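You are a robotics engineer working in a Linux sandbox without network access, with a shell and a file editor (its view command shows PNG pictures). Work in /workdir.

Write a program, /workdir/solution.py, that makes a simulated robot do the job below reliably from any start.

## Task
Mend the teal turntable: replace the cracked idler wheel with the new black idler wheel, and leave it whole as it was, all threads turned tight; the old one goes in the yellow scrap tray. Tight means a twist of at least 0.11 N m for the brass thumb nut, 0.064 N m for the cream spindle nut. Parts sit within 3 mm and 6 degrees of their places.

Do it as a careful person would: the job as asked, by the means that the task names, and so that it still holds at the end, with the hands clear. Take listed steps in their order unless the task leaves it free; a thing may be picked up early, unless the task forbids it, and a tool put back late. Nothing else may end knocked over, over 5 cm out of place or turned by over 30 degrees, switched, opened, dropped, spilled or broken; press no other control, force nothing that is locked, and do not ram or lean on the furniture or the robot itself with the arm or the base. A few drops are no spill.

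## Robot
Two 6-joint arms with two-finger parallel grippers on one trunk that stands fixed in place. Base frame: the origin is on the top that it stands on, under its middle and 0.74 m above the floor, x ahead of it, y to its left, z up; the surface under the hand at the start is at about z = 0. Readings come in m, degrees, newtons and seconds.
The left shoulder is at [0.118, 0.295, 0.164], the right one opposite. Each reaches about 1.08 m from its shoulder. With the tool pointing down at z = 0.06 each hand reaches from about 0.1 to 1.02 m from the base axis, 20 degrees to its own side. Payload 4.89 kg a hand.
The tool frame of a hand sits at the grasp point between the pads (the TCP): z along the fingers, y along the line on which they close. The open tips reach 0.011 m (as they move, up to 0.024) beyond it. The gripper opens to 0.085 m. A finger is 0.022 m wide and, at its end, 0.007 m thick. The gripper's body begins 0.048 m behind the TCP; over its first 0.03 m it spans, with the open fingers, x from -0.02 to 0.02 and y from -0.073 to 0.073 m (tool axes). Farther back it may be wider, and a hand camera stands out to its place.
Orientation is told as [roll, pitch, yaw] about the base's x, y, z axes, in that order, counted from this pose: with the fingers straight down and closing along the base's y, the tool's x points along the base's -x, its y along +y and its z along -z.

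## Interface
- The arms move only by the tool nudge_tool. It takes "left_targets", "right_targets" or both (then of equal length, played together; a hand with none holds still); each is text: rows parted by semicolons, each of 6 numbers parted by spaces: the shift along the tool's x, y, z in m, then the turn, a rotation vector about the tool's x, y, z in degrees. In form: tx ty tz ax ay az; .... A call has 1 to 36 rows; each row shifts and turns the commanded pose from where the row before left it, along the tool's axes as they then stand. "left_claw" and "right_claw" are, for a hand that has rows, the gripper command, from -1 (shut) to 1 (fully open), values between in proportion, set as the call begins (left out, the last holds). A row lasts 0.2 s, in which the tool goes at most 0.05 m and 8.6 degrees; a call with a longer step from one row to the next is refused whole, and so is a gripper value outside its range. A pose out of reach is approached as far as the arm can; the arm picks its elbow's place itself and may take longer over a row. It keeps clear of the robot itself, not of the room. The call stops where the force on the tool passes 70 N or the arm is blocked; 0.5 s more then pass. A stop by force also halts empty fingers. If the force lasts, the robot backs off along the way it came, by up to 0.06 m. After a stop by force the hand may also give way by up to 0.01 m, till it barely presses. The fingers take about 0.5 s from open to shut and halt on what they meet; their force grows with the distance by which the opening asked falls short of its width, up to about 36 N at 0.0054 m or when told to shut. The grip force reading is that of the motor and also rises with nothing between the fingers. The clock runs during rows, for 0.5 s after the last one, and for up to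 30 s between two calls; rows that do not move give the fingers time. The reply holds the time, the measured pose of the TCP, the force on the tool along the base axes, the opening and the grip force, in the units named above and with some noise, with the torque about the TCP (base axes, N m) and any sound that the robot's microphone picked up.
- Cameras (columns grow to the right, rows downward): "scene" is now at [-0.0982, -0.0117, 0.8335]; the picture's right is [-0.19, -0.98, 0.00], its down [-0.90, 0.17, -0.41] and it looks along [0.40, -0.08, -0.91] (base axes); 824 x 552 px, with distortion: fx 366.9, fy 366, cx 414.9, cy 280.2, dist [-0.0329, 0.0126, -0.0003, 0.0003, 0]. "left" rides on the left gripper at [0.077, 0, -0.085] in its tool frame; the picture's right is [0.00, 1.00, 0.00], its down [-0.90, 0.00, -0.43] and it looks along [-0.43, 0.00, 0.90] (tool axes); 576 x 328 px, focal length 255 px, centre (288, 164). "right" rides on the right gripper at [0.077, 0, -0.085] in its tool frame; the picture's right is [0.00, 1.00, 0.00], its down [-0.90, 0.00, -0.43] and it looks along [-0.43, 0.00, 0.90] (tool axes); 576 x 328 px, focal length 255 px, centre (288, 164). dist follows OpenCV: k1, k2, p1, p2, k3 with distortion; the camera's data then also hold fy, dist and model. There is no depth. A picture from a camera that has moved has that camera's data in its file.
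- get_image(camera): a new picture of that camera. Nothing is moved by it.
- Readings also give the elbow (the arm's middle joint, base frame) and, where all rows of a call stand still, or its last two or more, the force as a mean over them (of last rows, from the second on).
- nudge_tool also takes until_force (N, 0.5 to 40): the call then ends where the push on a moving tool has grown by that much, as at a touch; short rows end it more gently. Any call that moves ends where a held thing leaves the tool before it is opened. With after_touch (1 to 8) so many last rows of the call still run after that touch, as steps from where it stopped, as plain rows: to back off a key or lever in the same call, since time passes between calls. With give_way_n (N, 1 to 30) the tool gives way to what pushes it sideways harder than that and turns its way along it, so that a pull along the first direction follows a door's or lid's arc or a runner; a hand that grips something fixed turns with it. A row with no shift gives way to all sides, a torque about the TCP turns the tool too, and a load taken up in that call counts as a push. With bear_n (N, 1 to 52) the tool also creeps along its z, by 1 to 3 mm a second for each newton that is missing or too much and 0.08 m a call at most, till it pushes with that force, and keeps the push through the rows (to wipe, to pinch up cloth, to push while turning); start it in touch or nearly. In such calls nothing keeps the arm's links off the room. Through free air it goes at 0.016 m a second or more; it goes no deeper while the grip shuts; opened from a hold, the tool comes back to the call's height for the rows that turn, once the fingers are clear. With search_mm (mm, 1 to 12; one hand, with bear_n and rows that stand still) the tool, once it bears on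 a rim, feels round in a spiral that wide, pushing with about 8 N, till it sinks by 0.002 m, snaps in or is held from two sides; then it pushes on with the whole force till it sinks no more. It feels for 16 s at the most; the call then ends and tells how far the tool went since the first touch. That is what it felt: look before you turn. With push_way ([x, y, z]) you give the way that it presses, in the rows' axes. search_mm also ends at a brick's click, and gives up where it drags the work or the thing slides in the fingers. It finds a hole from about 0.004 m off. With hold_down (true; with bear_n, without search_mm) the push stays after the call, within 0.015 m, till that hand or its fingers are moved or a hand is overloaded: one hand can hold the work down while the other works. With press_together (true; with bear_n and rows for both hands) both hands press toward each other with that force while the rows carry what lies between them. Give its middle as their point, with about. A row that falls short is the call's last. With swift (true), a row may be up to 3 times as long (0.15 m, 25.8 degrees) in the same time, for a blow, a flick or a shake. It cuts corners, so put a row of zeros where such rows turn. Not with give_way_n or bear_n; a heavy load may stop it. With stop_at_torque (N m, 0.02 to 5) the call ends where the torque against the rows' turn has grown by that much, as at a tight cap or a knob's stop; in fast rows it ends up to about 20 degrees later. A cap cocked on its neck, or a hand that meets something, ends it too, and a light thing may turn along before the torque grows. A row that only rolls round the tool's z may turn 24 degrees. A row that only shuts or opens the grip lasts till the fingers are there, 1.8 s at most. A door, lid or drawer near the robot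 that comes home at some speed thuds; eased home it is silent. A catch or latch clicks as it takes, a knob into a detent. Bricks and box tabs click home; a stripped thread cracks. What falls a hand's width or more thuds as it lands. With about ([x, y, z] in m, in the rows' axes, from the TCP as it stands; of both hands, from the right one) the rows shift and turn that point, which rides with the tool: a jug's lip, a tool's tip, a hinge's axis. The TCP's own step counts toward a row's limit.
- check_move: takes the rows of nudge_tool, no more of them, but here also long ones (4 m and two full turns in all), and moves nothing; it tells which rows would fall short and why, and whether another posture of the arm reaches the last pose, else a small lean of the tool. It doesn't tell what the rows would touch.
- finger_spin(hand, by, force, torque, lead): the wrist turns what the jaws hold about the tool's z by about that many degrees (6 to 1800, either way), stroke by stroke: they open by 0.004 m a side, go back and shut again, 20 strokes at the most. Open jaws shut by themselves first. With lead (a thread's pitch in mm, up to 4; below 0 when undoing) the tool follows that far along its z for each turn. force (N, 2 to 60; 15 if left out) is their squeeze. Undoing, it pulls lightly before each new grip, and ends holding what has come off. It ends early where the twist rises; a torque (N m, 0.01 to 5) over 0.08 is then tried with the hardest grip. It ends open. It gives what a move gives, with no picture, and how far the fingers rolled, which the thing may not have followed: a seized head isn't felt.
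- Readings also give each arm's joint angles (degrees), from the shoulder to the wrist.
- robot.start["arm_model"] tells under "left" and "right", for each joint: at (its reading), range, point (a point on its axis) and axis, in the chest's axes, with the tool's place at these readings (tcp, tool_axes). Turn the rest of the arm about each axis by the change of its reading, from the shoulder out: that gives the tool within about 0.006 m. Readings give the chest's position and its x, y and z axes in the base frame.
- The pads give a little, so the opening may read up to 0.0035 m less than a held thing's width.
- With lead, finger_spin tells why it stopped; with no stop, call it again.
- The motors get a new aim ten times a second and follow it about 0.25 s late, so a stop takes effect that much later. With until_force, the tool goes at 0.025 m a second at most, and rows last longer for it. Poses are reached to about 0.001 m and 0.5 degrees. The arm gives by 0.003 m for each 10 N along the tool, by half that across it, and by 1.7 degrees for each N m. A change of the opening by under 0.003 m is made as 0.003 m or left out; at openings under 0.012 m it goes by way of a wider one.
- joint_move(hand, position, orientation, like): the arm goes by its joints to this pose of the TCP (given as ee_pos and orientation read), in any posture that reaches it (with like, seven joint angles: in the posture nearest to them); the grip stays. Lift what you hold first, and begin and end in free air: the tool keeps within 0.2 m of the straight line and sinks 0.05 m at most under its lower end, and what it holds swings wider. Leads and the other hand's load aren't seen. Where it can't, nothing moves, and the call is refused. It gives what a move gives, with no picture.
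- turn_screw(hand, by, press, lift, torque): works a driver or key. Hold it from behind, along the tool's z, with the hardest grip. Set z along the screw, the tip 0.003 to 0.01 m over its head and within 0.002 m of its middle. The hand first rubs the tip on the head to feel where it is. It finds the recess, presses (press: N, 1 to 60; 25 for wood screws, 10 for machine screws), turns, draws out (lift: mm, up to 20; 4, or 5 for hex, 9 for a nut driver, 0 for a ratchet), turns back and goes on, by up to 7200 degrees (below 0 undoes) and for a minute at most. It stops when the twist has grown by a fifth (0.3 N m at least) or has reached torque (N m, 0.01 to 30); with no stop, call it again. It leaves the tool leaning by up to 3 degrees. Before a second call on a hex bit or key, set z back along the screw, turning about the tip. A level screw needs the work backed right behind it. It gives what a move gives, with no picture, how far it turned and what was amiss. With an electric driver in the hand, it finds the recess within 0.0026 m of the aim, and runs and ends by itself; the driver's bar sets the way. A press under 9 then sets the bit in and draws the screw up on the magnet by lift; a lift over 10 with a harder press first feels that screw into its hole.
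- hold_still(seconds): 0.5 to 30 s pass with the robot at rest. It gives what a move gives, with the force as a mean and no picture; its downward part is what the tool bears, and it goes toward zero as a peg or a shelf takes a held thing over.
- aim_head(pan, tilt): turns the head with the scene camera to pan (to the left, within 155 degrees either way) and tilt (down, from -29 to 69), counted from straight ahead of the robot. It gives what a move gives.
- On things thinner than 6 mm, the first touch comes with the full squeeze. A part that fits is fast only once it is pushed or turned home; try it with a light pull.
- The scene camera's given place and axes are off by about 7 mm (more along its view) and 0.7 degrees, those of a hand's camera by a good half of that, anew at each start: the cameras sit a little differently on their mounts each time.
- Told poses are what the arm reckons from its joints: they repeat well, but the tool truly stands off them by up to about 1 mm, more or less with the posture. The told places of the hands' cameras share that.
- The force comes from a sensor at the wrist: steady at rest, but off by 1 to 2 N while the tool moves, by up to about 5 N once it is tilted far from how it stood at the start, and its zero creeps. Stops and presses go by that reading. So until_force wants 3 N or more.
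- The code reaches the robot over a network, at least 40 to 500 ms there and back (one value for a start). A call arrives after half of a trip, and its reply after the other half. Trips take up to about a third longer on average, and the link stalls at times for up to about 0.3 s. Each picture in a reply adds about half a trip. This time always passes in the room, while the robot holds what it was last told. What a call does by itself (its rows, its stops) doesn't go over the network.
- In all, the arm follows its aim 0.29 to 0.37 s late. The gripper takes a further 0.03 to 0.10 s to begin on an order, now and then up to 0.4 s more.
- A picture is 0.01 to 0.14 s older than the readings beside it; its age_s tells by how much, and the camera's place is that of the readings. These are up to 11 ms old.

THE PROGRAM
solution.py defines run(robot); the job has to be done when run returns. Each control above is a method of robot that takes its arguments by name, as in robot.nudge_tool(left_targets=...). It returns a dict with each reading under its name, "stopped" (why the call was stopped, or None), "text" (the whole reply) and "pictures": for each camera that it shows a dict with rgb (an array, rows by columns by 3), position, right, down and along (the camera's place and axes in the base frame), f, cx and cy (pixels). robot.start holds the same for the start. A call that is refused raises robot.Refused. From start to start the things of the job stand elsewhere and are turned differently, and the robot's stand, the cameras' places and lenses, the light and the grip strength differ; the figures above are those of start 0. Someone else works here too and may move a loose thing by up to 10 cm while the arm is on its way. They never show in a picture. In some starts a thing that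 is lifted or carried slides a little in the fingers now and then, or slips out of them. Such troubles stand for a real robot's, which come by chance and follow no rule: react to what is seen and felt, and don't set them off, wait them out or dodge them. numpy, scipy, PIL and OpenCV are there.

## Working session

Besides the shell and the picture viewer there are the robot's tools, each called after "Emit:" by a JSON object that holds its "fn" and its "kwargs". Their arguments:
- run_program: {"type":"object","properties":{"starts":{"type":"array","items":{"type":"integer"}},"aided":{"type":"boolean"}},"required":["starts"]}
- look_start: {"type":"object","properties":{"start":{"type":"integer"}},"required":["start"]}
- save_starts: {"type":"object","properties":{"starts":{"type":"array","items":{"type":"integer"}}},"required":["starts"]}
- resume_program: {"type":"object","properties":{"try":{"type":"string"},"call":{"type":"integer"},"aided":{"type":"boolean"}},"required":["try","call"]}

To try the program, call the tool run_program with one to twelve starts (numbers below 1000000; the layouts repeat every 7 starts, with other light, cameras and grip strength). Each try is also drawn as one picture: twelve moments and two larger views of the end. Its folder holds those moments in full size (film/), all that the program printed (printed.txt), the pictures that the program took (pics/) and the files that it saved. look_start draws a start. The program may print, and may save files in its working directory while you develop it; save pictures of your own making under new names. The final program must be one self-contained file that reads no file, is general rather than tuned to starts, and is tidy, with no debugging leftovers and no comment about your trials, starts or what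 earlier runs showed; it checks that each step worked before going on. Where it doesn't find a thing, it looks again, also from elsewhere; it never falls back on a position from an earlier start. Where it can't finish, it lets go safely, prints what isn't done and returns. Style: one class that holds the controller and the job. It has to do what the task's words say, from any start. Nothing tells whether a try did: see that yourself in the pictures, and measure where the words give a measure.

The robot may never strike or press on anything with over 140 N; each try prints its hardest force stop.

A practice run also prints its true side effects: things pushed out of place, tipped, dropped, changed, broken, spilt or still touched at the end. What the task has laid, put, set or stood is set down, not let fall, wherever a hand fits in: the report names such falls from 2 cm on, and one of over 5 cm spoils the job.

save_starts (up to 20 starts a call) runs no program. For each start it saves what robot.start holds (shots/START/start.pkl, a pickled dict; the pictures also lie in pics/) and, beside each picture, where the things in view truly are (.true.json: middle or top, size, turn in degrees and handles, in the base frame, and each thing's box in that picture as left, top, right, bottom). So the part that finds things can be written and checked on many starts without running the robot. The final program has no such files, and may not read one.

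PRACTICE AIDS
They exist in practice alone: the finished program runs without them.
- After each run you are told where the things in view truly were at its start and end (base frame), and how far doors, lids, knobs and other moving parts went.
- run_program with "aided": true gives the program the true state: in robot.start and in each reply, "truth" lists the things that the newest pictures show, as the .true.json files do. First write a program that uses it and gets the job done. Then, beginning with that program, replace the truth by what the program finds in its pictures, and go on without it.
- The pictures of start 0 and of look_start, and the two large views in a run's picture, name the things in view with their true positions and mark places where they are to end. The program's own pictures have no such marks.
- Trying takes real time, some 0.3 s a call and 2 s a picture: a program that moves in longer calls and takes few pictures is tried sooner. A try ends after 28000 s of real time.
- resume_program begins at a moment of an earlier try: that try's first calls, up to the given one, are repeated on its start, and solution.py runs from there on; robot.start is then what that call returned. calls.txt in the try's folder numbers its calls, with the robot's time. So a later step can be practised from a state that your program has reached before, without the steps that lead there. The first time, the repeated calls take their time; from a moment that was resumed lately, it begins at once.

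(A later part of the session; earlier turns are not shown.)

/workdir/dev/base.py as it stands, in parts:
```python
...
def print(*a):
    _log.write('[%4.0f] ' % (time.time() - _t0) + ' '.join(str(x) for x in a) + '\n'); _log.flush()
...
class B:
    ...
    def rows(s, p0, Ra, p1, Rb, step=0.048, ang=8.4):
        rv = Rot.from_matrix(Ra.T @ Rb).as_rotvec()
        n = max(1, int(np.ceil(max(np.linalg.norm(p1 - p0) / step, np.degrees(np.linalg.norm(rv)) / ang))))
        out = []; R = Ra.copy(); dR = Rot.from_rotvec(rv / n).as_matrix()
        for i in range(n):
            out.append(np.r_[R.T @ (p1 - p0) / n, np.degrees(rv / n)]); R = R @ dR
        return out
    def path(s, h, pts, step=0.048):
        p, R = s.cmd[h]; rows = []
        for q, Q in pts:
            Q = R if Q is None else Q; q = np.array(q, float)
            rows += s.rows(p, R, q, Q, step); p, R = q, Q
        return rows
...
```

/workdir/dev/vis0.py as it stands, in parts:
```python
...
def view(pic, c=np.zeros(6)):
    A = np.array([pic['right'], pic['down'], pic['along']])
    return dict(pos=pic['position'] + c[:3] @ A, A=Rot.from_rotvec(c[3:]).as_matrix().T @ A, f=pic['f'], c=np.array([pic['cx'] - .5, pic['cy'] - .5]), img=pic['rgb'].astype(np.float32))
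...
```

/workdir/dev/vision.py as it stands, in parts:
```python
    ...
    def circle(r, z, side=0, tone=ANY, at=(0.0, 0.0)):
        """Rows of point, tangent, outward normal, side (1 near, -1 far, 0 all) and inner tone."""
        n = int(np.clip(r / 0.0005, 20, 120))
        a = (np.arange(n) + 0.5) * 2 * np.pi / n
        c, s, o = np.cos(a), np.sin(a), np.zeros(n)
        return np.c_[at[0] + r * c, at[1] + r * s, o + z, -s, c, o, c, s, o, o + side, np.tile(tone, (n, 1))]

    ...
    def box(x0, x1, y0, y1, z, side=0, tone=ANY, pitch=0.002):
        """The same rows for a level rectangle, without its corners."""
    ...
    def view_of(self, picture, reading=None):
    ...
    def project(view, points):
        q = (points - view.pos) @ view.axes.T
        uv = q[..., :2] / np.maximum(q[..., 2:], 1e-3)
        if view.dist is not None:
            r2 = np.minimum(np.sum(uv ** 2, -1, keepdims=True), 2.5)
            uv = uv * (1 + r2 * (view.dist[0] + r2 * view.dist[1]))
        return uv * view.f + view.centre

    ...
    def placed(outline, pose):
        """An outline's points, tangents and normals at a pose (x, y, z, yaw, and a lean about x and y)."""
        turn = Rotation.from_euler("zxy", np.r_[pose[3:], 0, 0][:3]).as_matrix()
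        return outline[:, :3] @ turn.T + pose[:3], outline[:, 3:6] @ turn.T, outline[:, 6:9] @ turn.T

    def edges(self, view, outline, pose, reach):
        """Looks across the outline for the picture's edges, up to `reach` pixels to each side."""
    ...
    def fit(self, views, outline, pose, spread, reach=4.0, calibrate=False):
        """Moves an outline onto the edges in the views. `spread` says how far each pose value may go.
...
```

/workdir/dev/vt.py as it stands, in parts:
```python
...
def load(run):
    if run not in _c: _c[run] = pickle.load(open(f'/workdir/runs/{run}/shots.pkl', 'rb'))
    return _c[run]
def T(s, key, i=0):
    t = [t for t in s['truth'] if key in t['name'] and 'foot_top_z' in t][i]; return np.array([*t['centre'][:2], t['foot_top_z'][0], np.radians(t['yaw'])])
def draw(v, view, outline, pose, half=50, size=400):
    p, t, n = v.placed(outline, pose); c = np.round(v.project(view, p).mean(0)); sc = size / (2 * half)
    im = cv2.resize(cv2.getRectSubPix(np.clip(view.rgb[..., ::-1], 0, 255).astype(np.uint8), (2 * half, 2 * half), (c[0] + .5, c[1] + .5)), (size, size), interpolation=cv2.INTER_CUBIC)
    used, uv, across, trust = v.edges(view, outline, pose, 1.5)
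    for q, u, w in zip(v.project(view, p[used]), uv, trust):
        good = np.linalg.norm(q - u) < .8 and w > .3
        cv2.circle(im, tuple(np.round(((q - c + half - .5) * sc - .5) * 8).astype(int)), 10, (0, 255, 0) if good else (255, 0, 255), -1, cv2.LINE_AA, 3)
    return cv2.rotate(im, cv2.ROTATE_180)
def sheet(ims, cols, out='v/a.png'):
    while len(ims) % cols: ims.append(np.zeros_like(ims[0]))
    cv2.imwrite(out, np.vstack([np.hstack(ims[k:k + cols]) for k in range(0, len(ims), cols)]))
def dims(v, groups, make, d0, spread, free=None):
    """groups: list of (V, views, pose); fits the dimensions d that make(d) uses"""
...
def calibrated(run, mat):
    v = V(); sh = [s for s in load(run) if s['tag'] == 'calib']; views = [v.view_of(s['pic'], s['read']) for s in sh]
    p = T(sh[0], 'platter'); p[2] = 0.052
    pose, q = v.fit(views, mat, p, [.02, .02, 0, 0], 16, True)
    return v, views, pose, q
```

View /workdir/v/a.png

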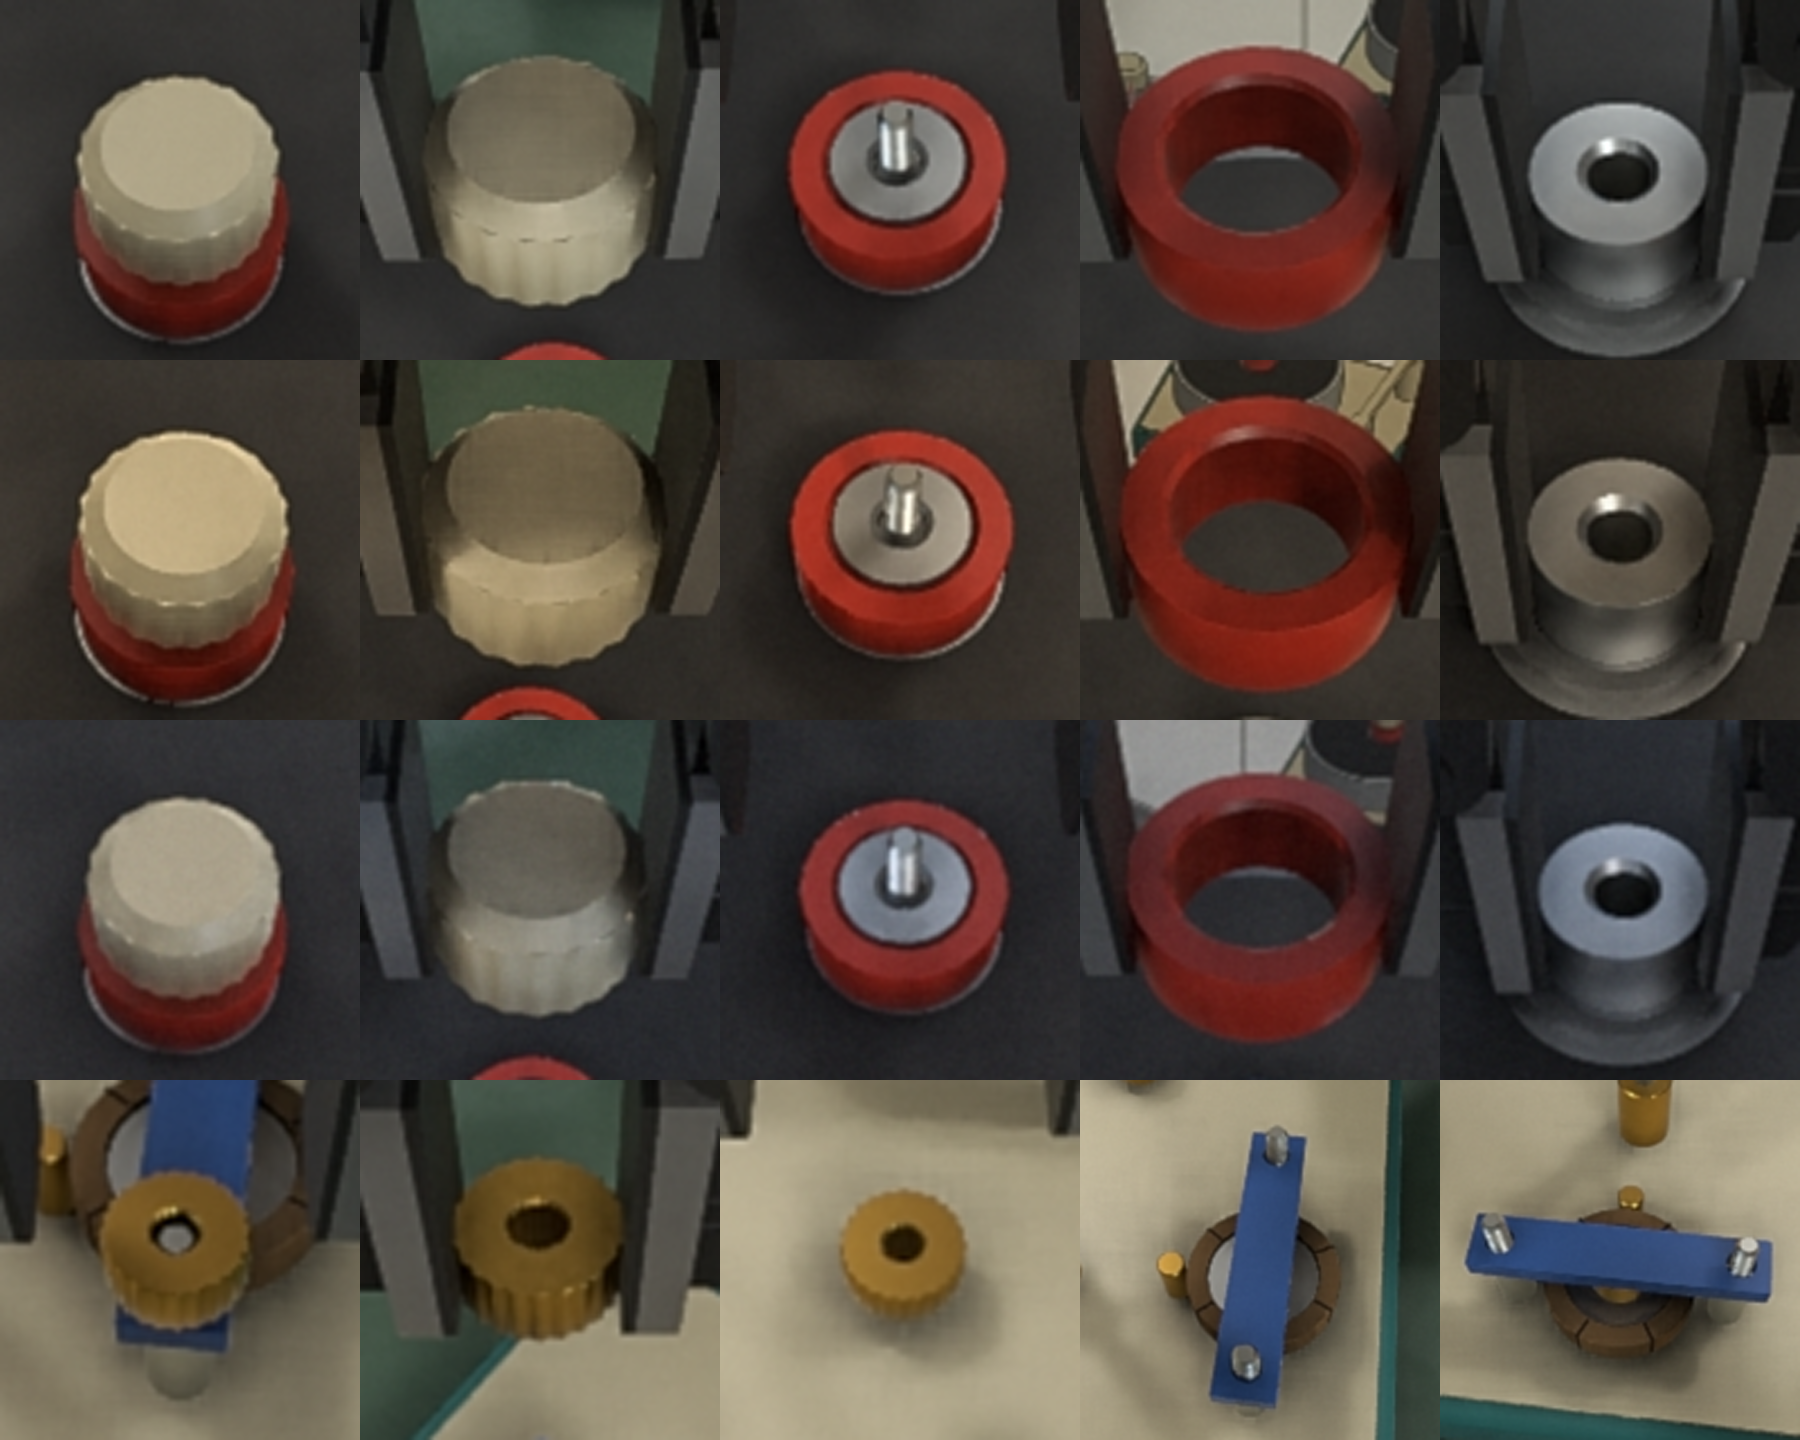

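View /workdir/v/b.png

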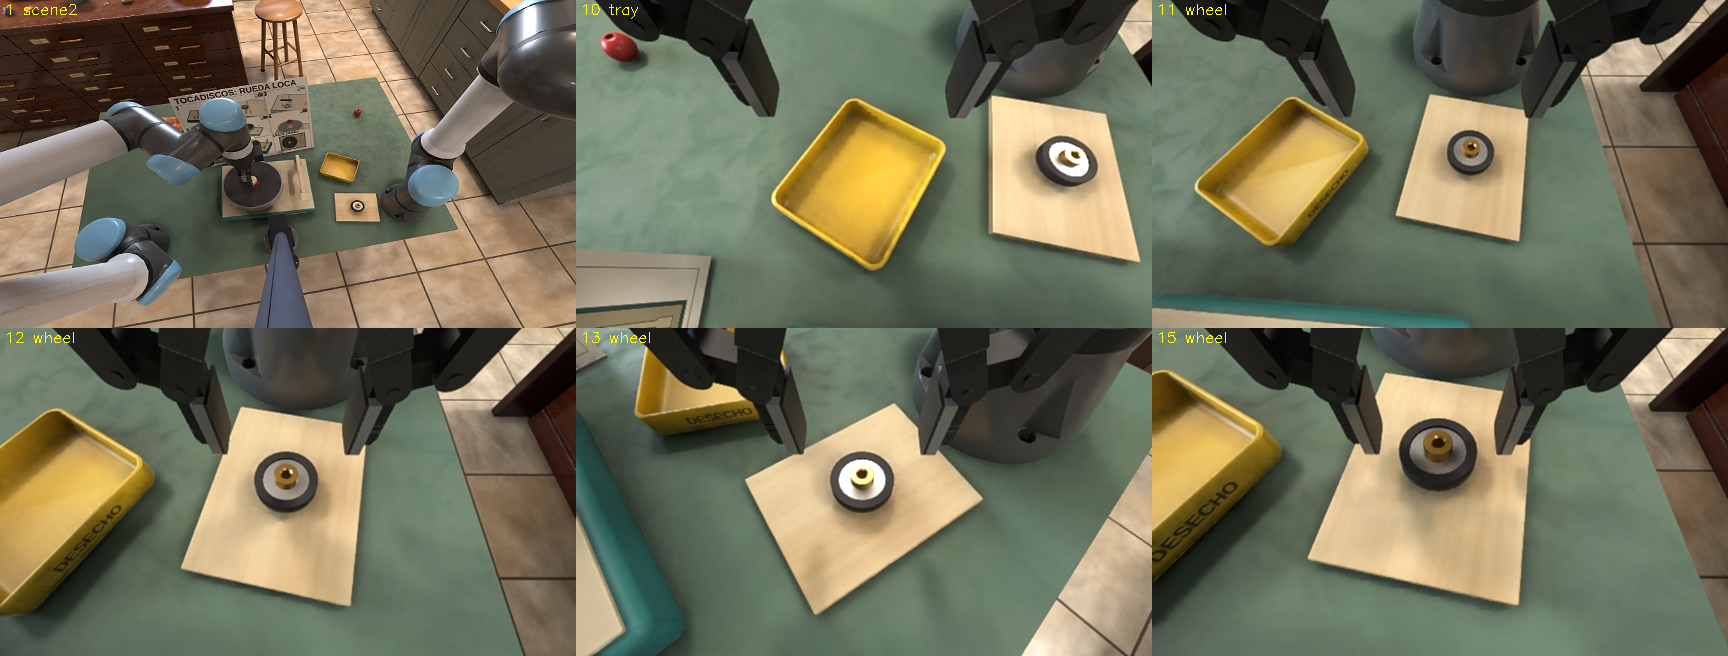

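```bash
cd /workdir; cat > dev/t4.py <<'E'
import sys; sys.path.insert(0, 'dev')
from vt import *
mat = V.circle(0.0887, 0.042, 0, DARK)
R7 = ('007_start0', '007_start1', '007_start4'); R8 = ('008_start2', '008_start10')
C = {r: calibrated(r, mat)[0] for r in R7 + R8}
def G(run, idx, key, near=False):
    v = C[run]; S = load(run); s = S[idx[0]]
    t = [t for t in s['truth'] if key in t['name'] and 'foot_top_z' in t]
    k = int(np.argmin([np.linalg.norm(np.array(x['centre'][:2]) - s['read']['left_ee_pos'][:2]) for x in t]))
    return (v, [v.view_of(S[i]['pic'], S[i]['read']) for i in idx], T(s, key, k))
c = V.circle; ims = []
def do(name, groups, make, d0, spread, half=50):
    d, g, res = dims(None, groups, make, d0, spread)
    print(name, np.round(d * 1000, 2), 'res', round(res, 2))
    o = make(d)
    for (v, views, pose), (_, _, p0) in zip(g, groups):
        p, q = v.fit(views, o, p0, [.003, .003, .003, spread[3]], 4)
        print('   ', np.round((pose - p0)[:3] * 1000, 1), 'zfree', np.round((p - p0)[:3] * 1000, 1), round(q, 2), np.round(np.degrees(p[3] - p0[3]), 2))
    for v, views, pose in g[:3] + g[-2:]: ims.append(draw(v, views[-1], o, pose, half, 300))
sp = [.003, .003, 0, 0]
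do('nut', [G(r, [3, 4, 5], 'cream') for r in R7] + [G(r, [10], 'cream') for r in R7], lambda d: np.vstack([c(d[0], d[3], 0, LIGHT), c(d[1], d[2], -1, LIGHT), c(d[1], d[4], 1, LIGHT)]), [.012, .0157, .014, .018, 0], sp)
do('ring', [G(r, [11], 'ring') for r in R7] + [G(r, [14], 'ring') for r in R7], lambda d: np.vstack([c(d[0], d[1], -1, RED), c(d[0], d[2], 1, RED), c(d[3], d[1], 1, DARK)]), [.019, .015, 0, .0131], sp)
do('hub', [G(r, [15], 'platter') for r in R7] + [G(r, [19], 'platter') for r in R7], lambda d: np.vstack([mat, c(d[0], d[1], 0, LIGHT), c(d[2], d[3], 1, LIGHT)]), [.012, .057, .0205, .042], sp)
do('thumb', [G(r, [22, 23, 24], 'thumb') for r in R7] + [G(r, [31], 'thumb') for r in R7], lambda d: np.vstack([c(d[0], d[1], -1, BRASS), c(d[0], d[2], 1, BRASS), c(d[3], d[1], 0, DARK)]), [.0098, .012, 0, .0036], sp, 35)
do('bar', [G(r, [39, 40], 'keeper') for r in R7] * 2, lambda d: np.vstack([V.box(-d[1], d[1], -d[0], d[0], d[2], -1, BLUE)[:], V.box(-d[1], d[1], -d[0], d[0], d[3], 1, BLUE)]), [.008+1e-6, .04+1e-6, .006, 0], [.003, .003, 0, .05], 80)
do('wheel', [G(r, [12, 13, 14], 'black') for r in R8] + [G(r, [15], 'black') for r in R8] + [G(R8[0], [11], 'black')], lambda d: np.vstack([c(d[0], d[1], -1, DARK), c(d[0], d[2], 1, DARK), c(d[3], d[4], 0, LIGHT), c(d[5], d[6], -1, BRASS), c(d[7], d[6], 0, DARK)]), [.0218, .007, 0.001, .0155, .008, .007, .016, .003], sp)
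sheet(ims, 5)
E
python dev/t4.py
```

```text
nut [11.94 15.81 15.44 18.75  1.32] res 0.17
    [0.3 0.1 0. ] zfree [ 0.3  0.1 -0. ] 0.78 0.0
    [-0.1 -0.4  0. ] zfree [-0.1 -0.4 -0.1] 0.83 0.0
    [-0.5 -0.3  0. ] zfree [-0.5 -0.3  0.2] 0.74 0.0
    [-0.3  0.4  0. ] zfree [ 0.   0.5 -0.6] 0.89 0.0
    [-0.5  0.1  0. ] zfree [ 0.   0.1 -0.9] 0.92 0.0
    [ 0.5 -0.   0. ] zfree [ 0.5 -0.  -0.1] 0.91 0.0
ring [18.9  15.28  1.4  13.24] res 0.15
    [0.3 0.5 0. ] zfree [-0.1  0.4  0.6] 0.98 0.0
    [-0.1 -0.1  0. ] zfree [-0.2 -0.1  0.1] 1.0 0.0
    [-0.4 -0.3  0. ] zfree [-0.9 -0.3  0.7] 0.98 0.0
    [-0.1 -0.1  0. ] zfree [-0.  -0.1 -0.1] 0.89 0.0
    [-0.4  0.5  0. ] zfree [-0.2  0.5 -0.5] 0.94 0.0
    [ 0.8 -0.4  0. ] zfree [ 1.1 -0.4 -0.5] 0.96 0.0
hub [11.75 57.79 19.61 42.16] res 0.11
    [0.1 0.2 0. ] zfree [0.1 0.2 0. ] 1.0 0.0
    [-0.3 -0.2  0. ] zfree [-0.3 -0.2 -0.1] 0.99 0.0
    [-0.3  0.1  0. ] zfree [-0.3  0.1 -0.1] 0.99 0.0
    [-0.2 -0.3  0. ] zfree [-0.1 -0.3 -0.2] 0.99 0.0
    [-0.1  0.6  0. ] zfree [-0.1  0.6 -0.2] 0.99 0.0
    [0.1 0.1 0. ] zfree [ 0.1  0.1 -0.1] 1.0 0.0
thumb [ 9.52 12.26  4.89  3.36] res 0.23
    [ 0.1 -0.3  0. ] zfree [ 0.1 -0.3  0.2] 0.97 0.0
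    [-0.5  0.2  0. ] zfree [-0.5  0.2 -0.3] 0.96 0.0
    [-0.3 -0.4  0. ] zfree [-0.3 -0.3  0.2] 0.88 0.0
    [ 0.  -0.1  0. ] zfree [ 0.1 -1.2 -2. ] 1.0 0.0
    [0.1 0.1 0. ] zfree [ 0.1 -0.9 -2.1] 0.97 0.0
    [-0.1 -0.3  0. ] zfree [-0.1 -1.6 -2.3] 0.97 0.0
bar [ 7.87 39.63  5.86  0.19] res 0.19
    [-0.6  0.3  0. ] zfree [-0.7  0.4  0.3] 0.98 0.58
    [-0.  -0.1  0. ] zfree [-0.  -0.1 -0.2] 0.97 0.57
    [ 0.1 -0.1  0. ] zfree [ 0.  -0.1  0.1] 0.92 0.31
    [-0.6  0.3  0. ] zfree [-0.7  0.4  0.3] 0.98 0.58
    [-0.  -0.1  0. ] zfree [-0.  -0.1 -0.2] 0.97 0.57
    [ 0.1 -0.1  0. ] zfree [ 0.  -0.1  0.1] 0.92 0.31
wheel [21.64 10.31  1.4  15.77  9.26  7.87 15.82  3.21] res 0.15
    [0.1 0.3 0. ] zfree [ 0.2  0.3 -0.1] 0.97 0.0
    [ 0.4 -0.3  0. ] zfree [ 0.4 -0.2  0.2] 0.96 0.0
    [-0.1  0.6  0. ] zfree [-0.1  0.7  0.1] 0.97 0.0
    [ 0.2 -0.2  0. ] zfree [ 0.2 -0.2  0. ] 0.96 0.0
    [0.3 0.3 0. ] zfree [ 0.2 -0.1 -0.8] 1.0 0.0
```

View /workdir/v/a.png

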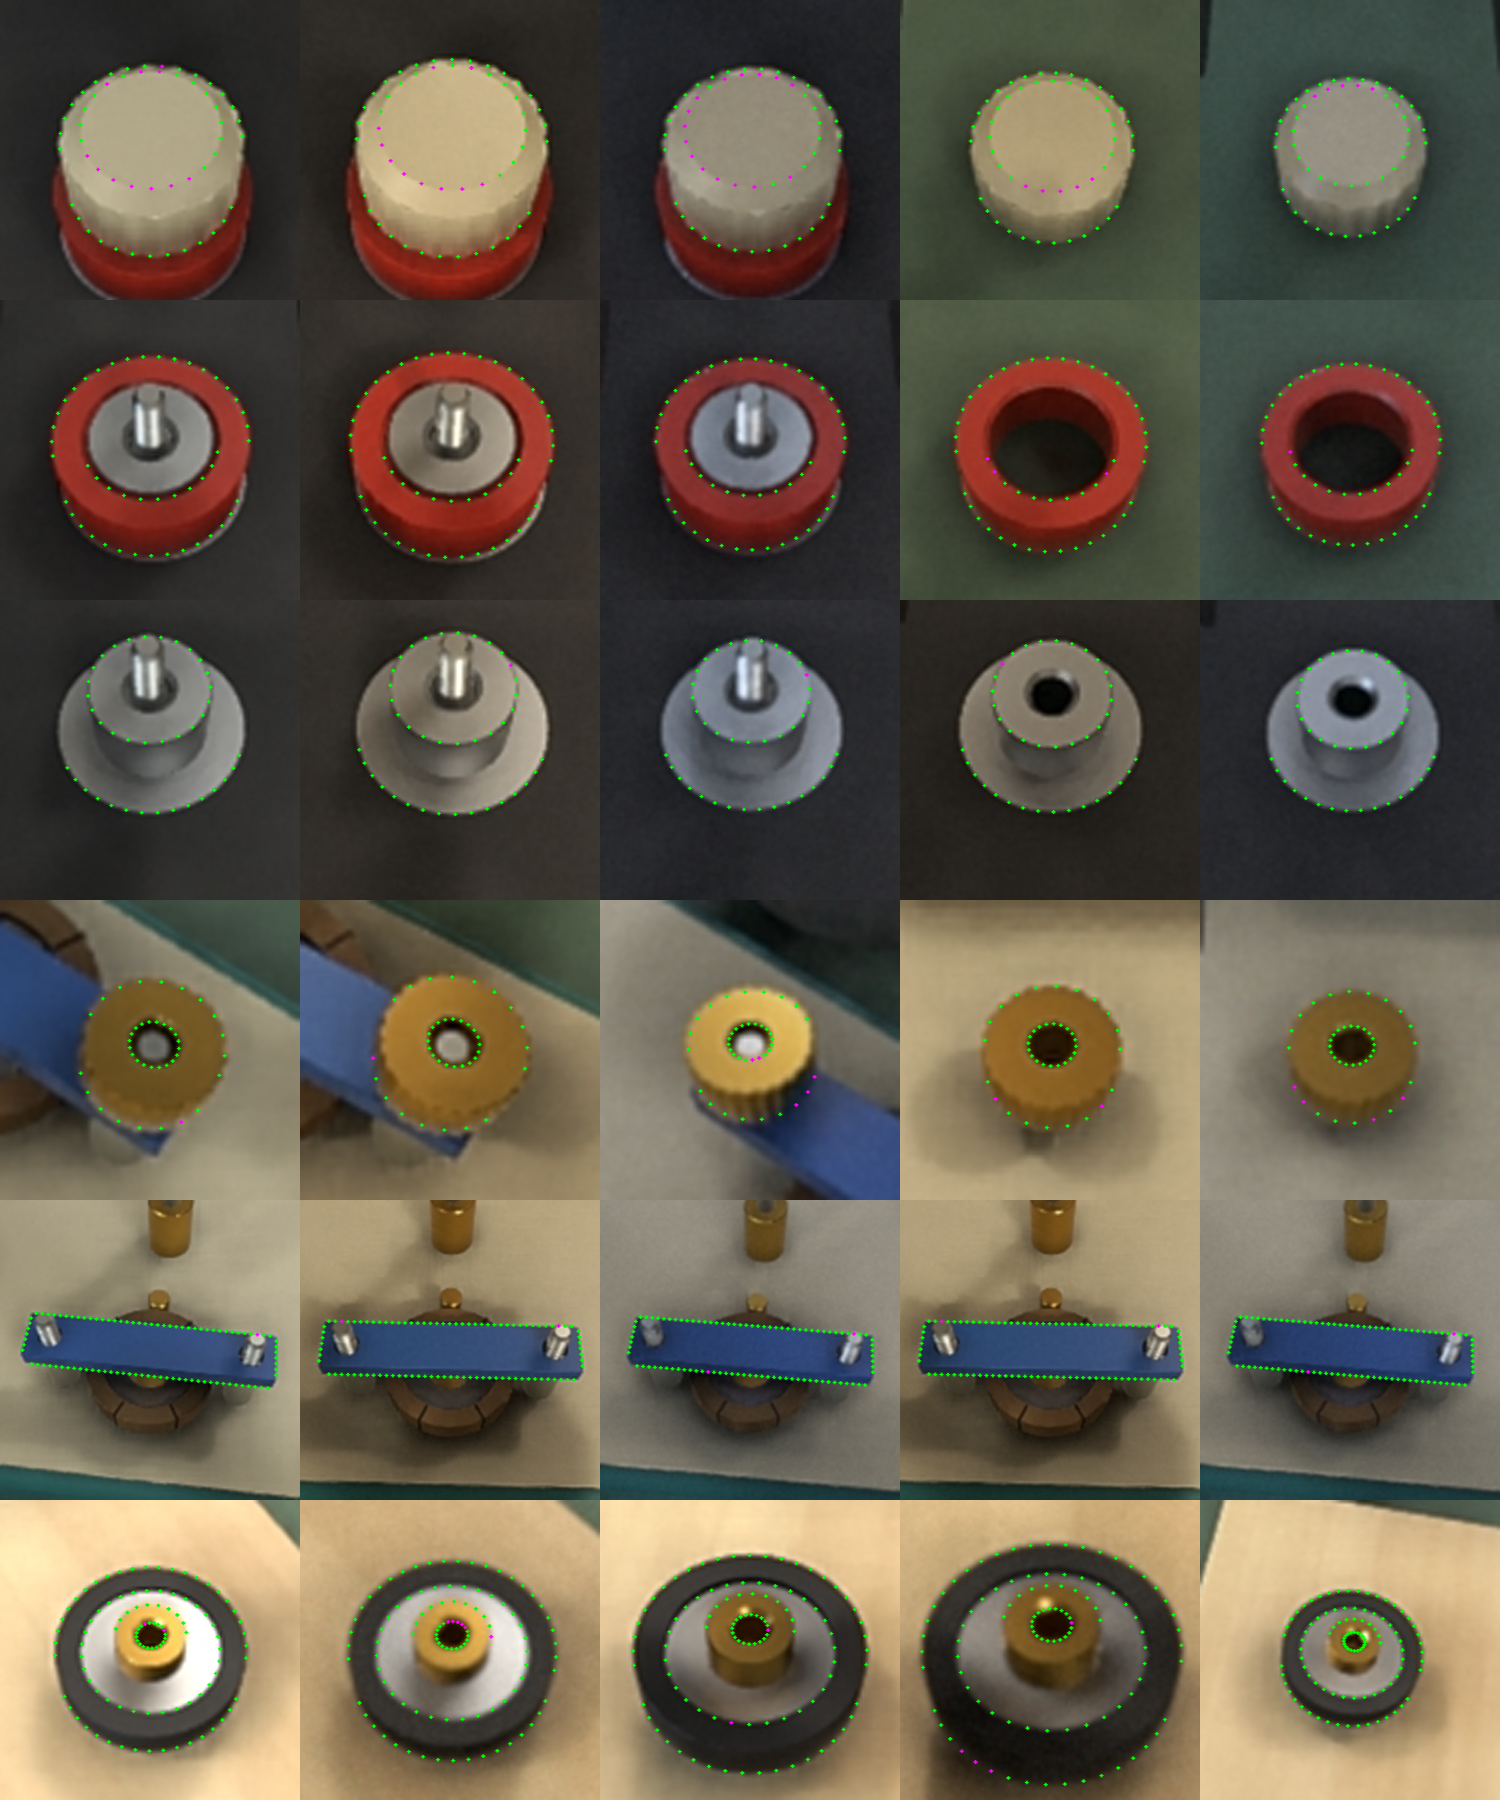

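```bash
cd /workdir; cat > dev/t5.py <<'E'
import sys; sys.path.insert(0, 'dev')
from vt import *
mat = V.circle(0.0887, 0.042, 0, DARK)
R7 = ('007_start0', '007_start1', '007_start4'); R8 = ('008_start2', '008_start10')
C = {r: calibrated(r, mat)[0] for r in R7 + R8}
c = V.circle; ims = []
# frame: origin on the table under the spindle, x along the deck toward the tone arm, y away from the idler
def G(run, idx):
    v = C[run]; S = load(run); p = T(S[15], 'platter'); p[2] = 0; p[3] = T(S[idx[0]], 'teal')[3]
    t = T(S[idx[0]], 'teal'); p[:2] = t[:2] - 0.038 * np.array([np.cos(p[3]), np.sin(p[3])])
    return (v, [v.view_of(S[i]['pic'], S[i]['read']) for i in idx], p)
def rect(x0, x1, y0, y1, z, tone):
    s = np.linspace(.06, .94, 40); o = np.ones(40); rows = []
    for a, b, t in (((x0, y0), (x1, y0), (1, 0)), ((x1, y0), (x1, y1), (0, 1)), ((x1, y1), (x0, y1), (-1, 0)), ((x0, y1), (x0, y0), (0, -1))):
        rows.append(np.c_[a[0] + s * (b[0] - a[0]), a[1] + s * (b[1] - a[1]), o * z, o * t[0], o * t[1], 0 * o, o * t[1], -o * t[0], 0 * o, 0 * o, np.tile(tone, (40, 1))])
    return np.vstack(rows)
CREAM = (.7, 0, -.2)
def make(d):
    return np.vstack([rect(d[0], d[1], d[2], d[3], d[4], CREAM), c(d[5], d[6], -1, BRASS), c(d[5], .046, 1, BRASS), c(d[7], d[8], -1, BRASS, (0, d[9])),
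        V.box(-.0397, .0397, -.0079, .0079, .0744, -1, BLUE) + np.r_[d[10], d[11], np.zeros(11)], V.box(-.0397, .0397, -.0079, .0079, .0687, 1, BLUE) + np.r_[d[10], d[11], np.zeros(11)]])
d0 = [-.106, .182, -.104, .104, .046, .0075, .066, .004, .066, -.0405, 0, -.0665]
gs = [G(r, [20, 22, 23, 24]) for r in R7] + [G(r, [39, 40]) for r in R7]
if len(sys.argv) > 1:
    d, g, res = dims(None, gs, make, d0, [.003, .003, 0, .03])
    print(np.round(np.array(d) * 1000, 2), res)
    for a, b in zip(g, gs): print(np.round((a[2] - b[2]) * 1000, 1))
else: d, g = d0, gs
def full(v, view, o, pose):
    im = cv2.resize(view.rgb[..., ::-1].astype(np.uint8), None, fx=1.6, fy=1.6, interpolation=cv2.INTER_CUBIC)
    used, uv, ac, tr = v.edges(view, o, pose, 1.5)
    for q, u, w in zip(v.project(view, v.placed(o, pose)[0][used]), uv, tr):
        cv2.circle(im, tuple(np.round(((q + .5) * 1.6 - .5) * 8).astype(int)), 8, (0, 255, 0) if np.linalg.norm(q - u) < .8 and w > .3 else (255, 0, 255), -1, cv2.LINE_AA, 3)
    return cv2.rotate(im, cv2.ROTATE_180)
sheet([full(g[i][0], g[i][1][k], make(d), g[i][2]) for i, k in ((0, 0), (1, 2), (2, 3), (3, 1))], 2)
E
python dev/t5.py 1
```

```text
[-105.06  180.75 -103.3   102.68   45.98    8.28   70.7     3.62   61.88  -40.42   -0.07  -67.09] 0.22176130018205323
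[-0.2  0.6  0.  12.3]
[ 0.2 -0.3  0.  -4.8]
[-0.2  0.2  0.   9.9]
[-0.3  0.3  0.  10.8]
[-1.2  0.1  0.  10.3]
[-0.   0.4  0.   6.9]
```

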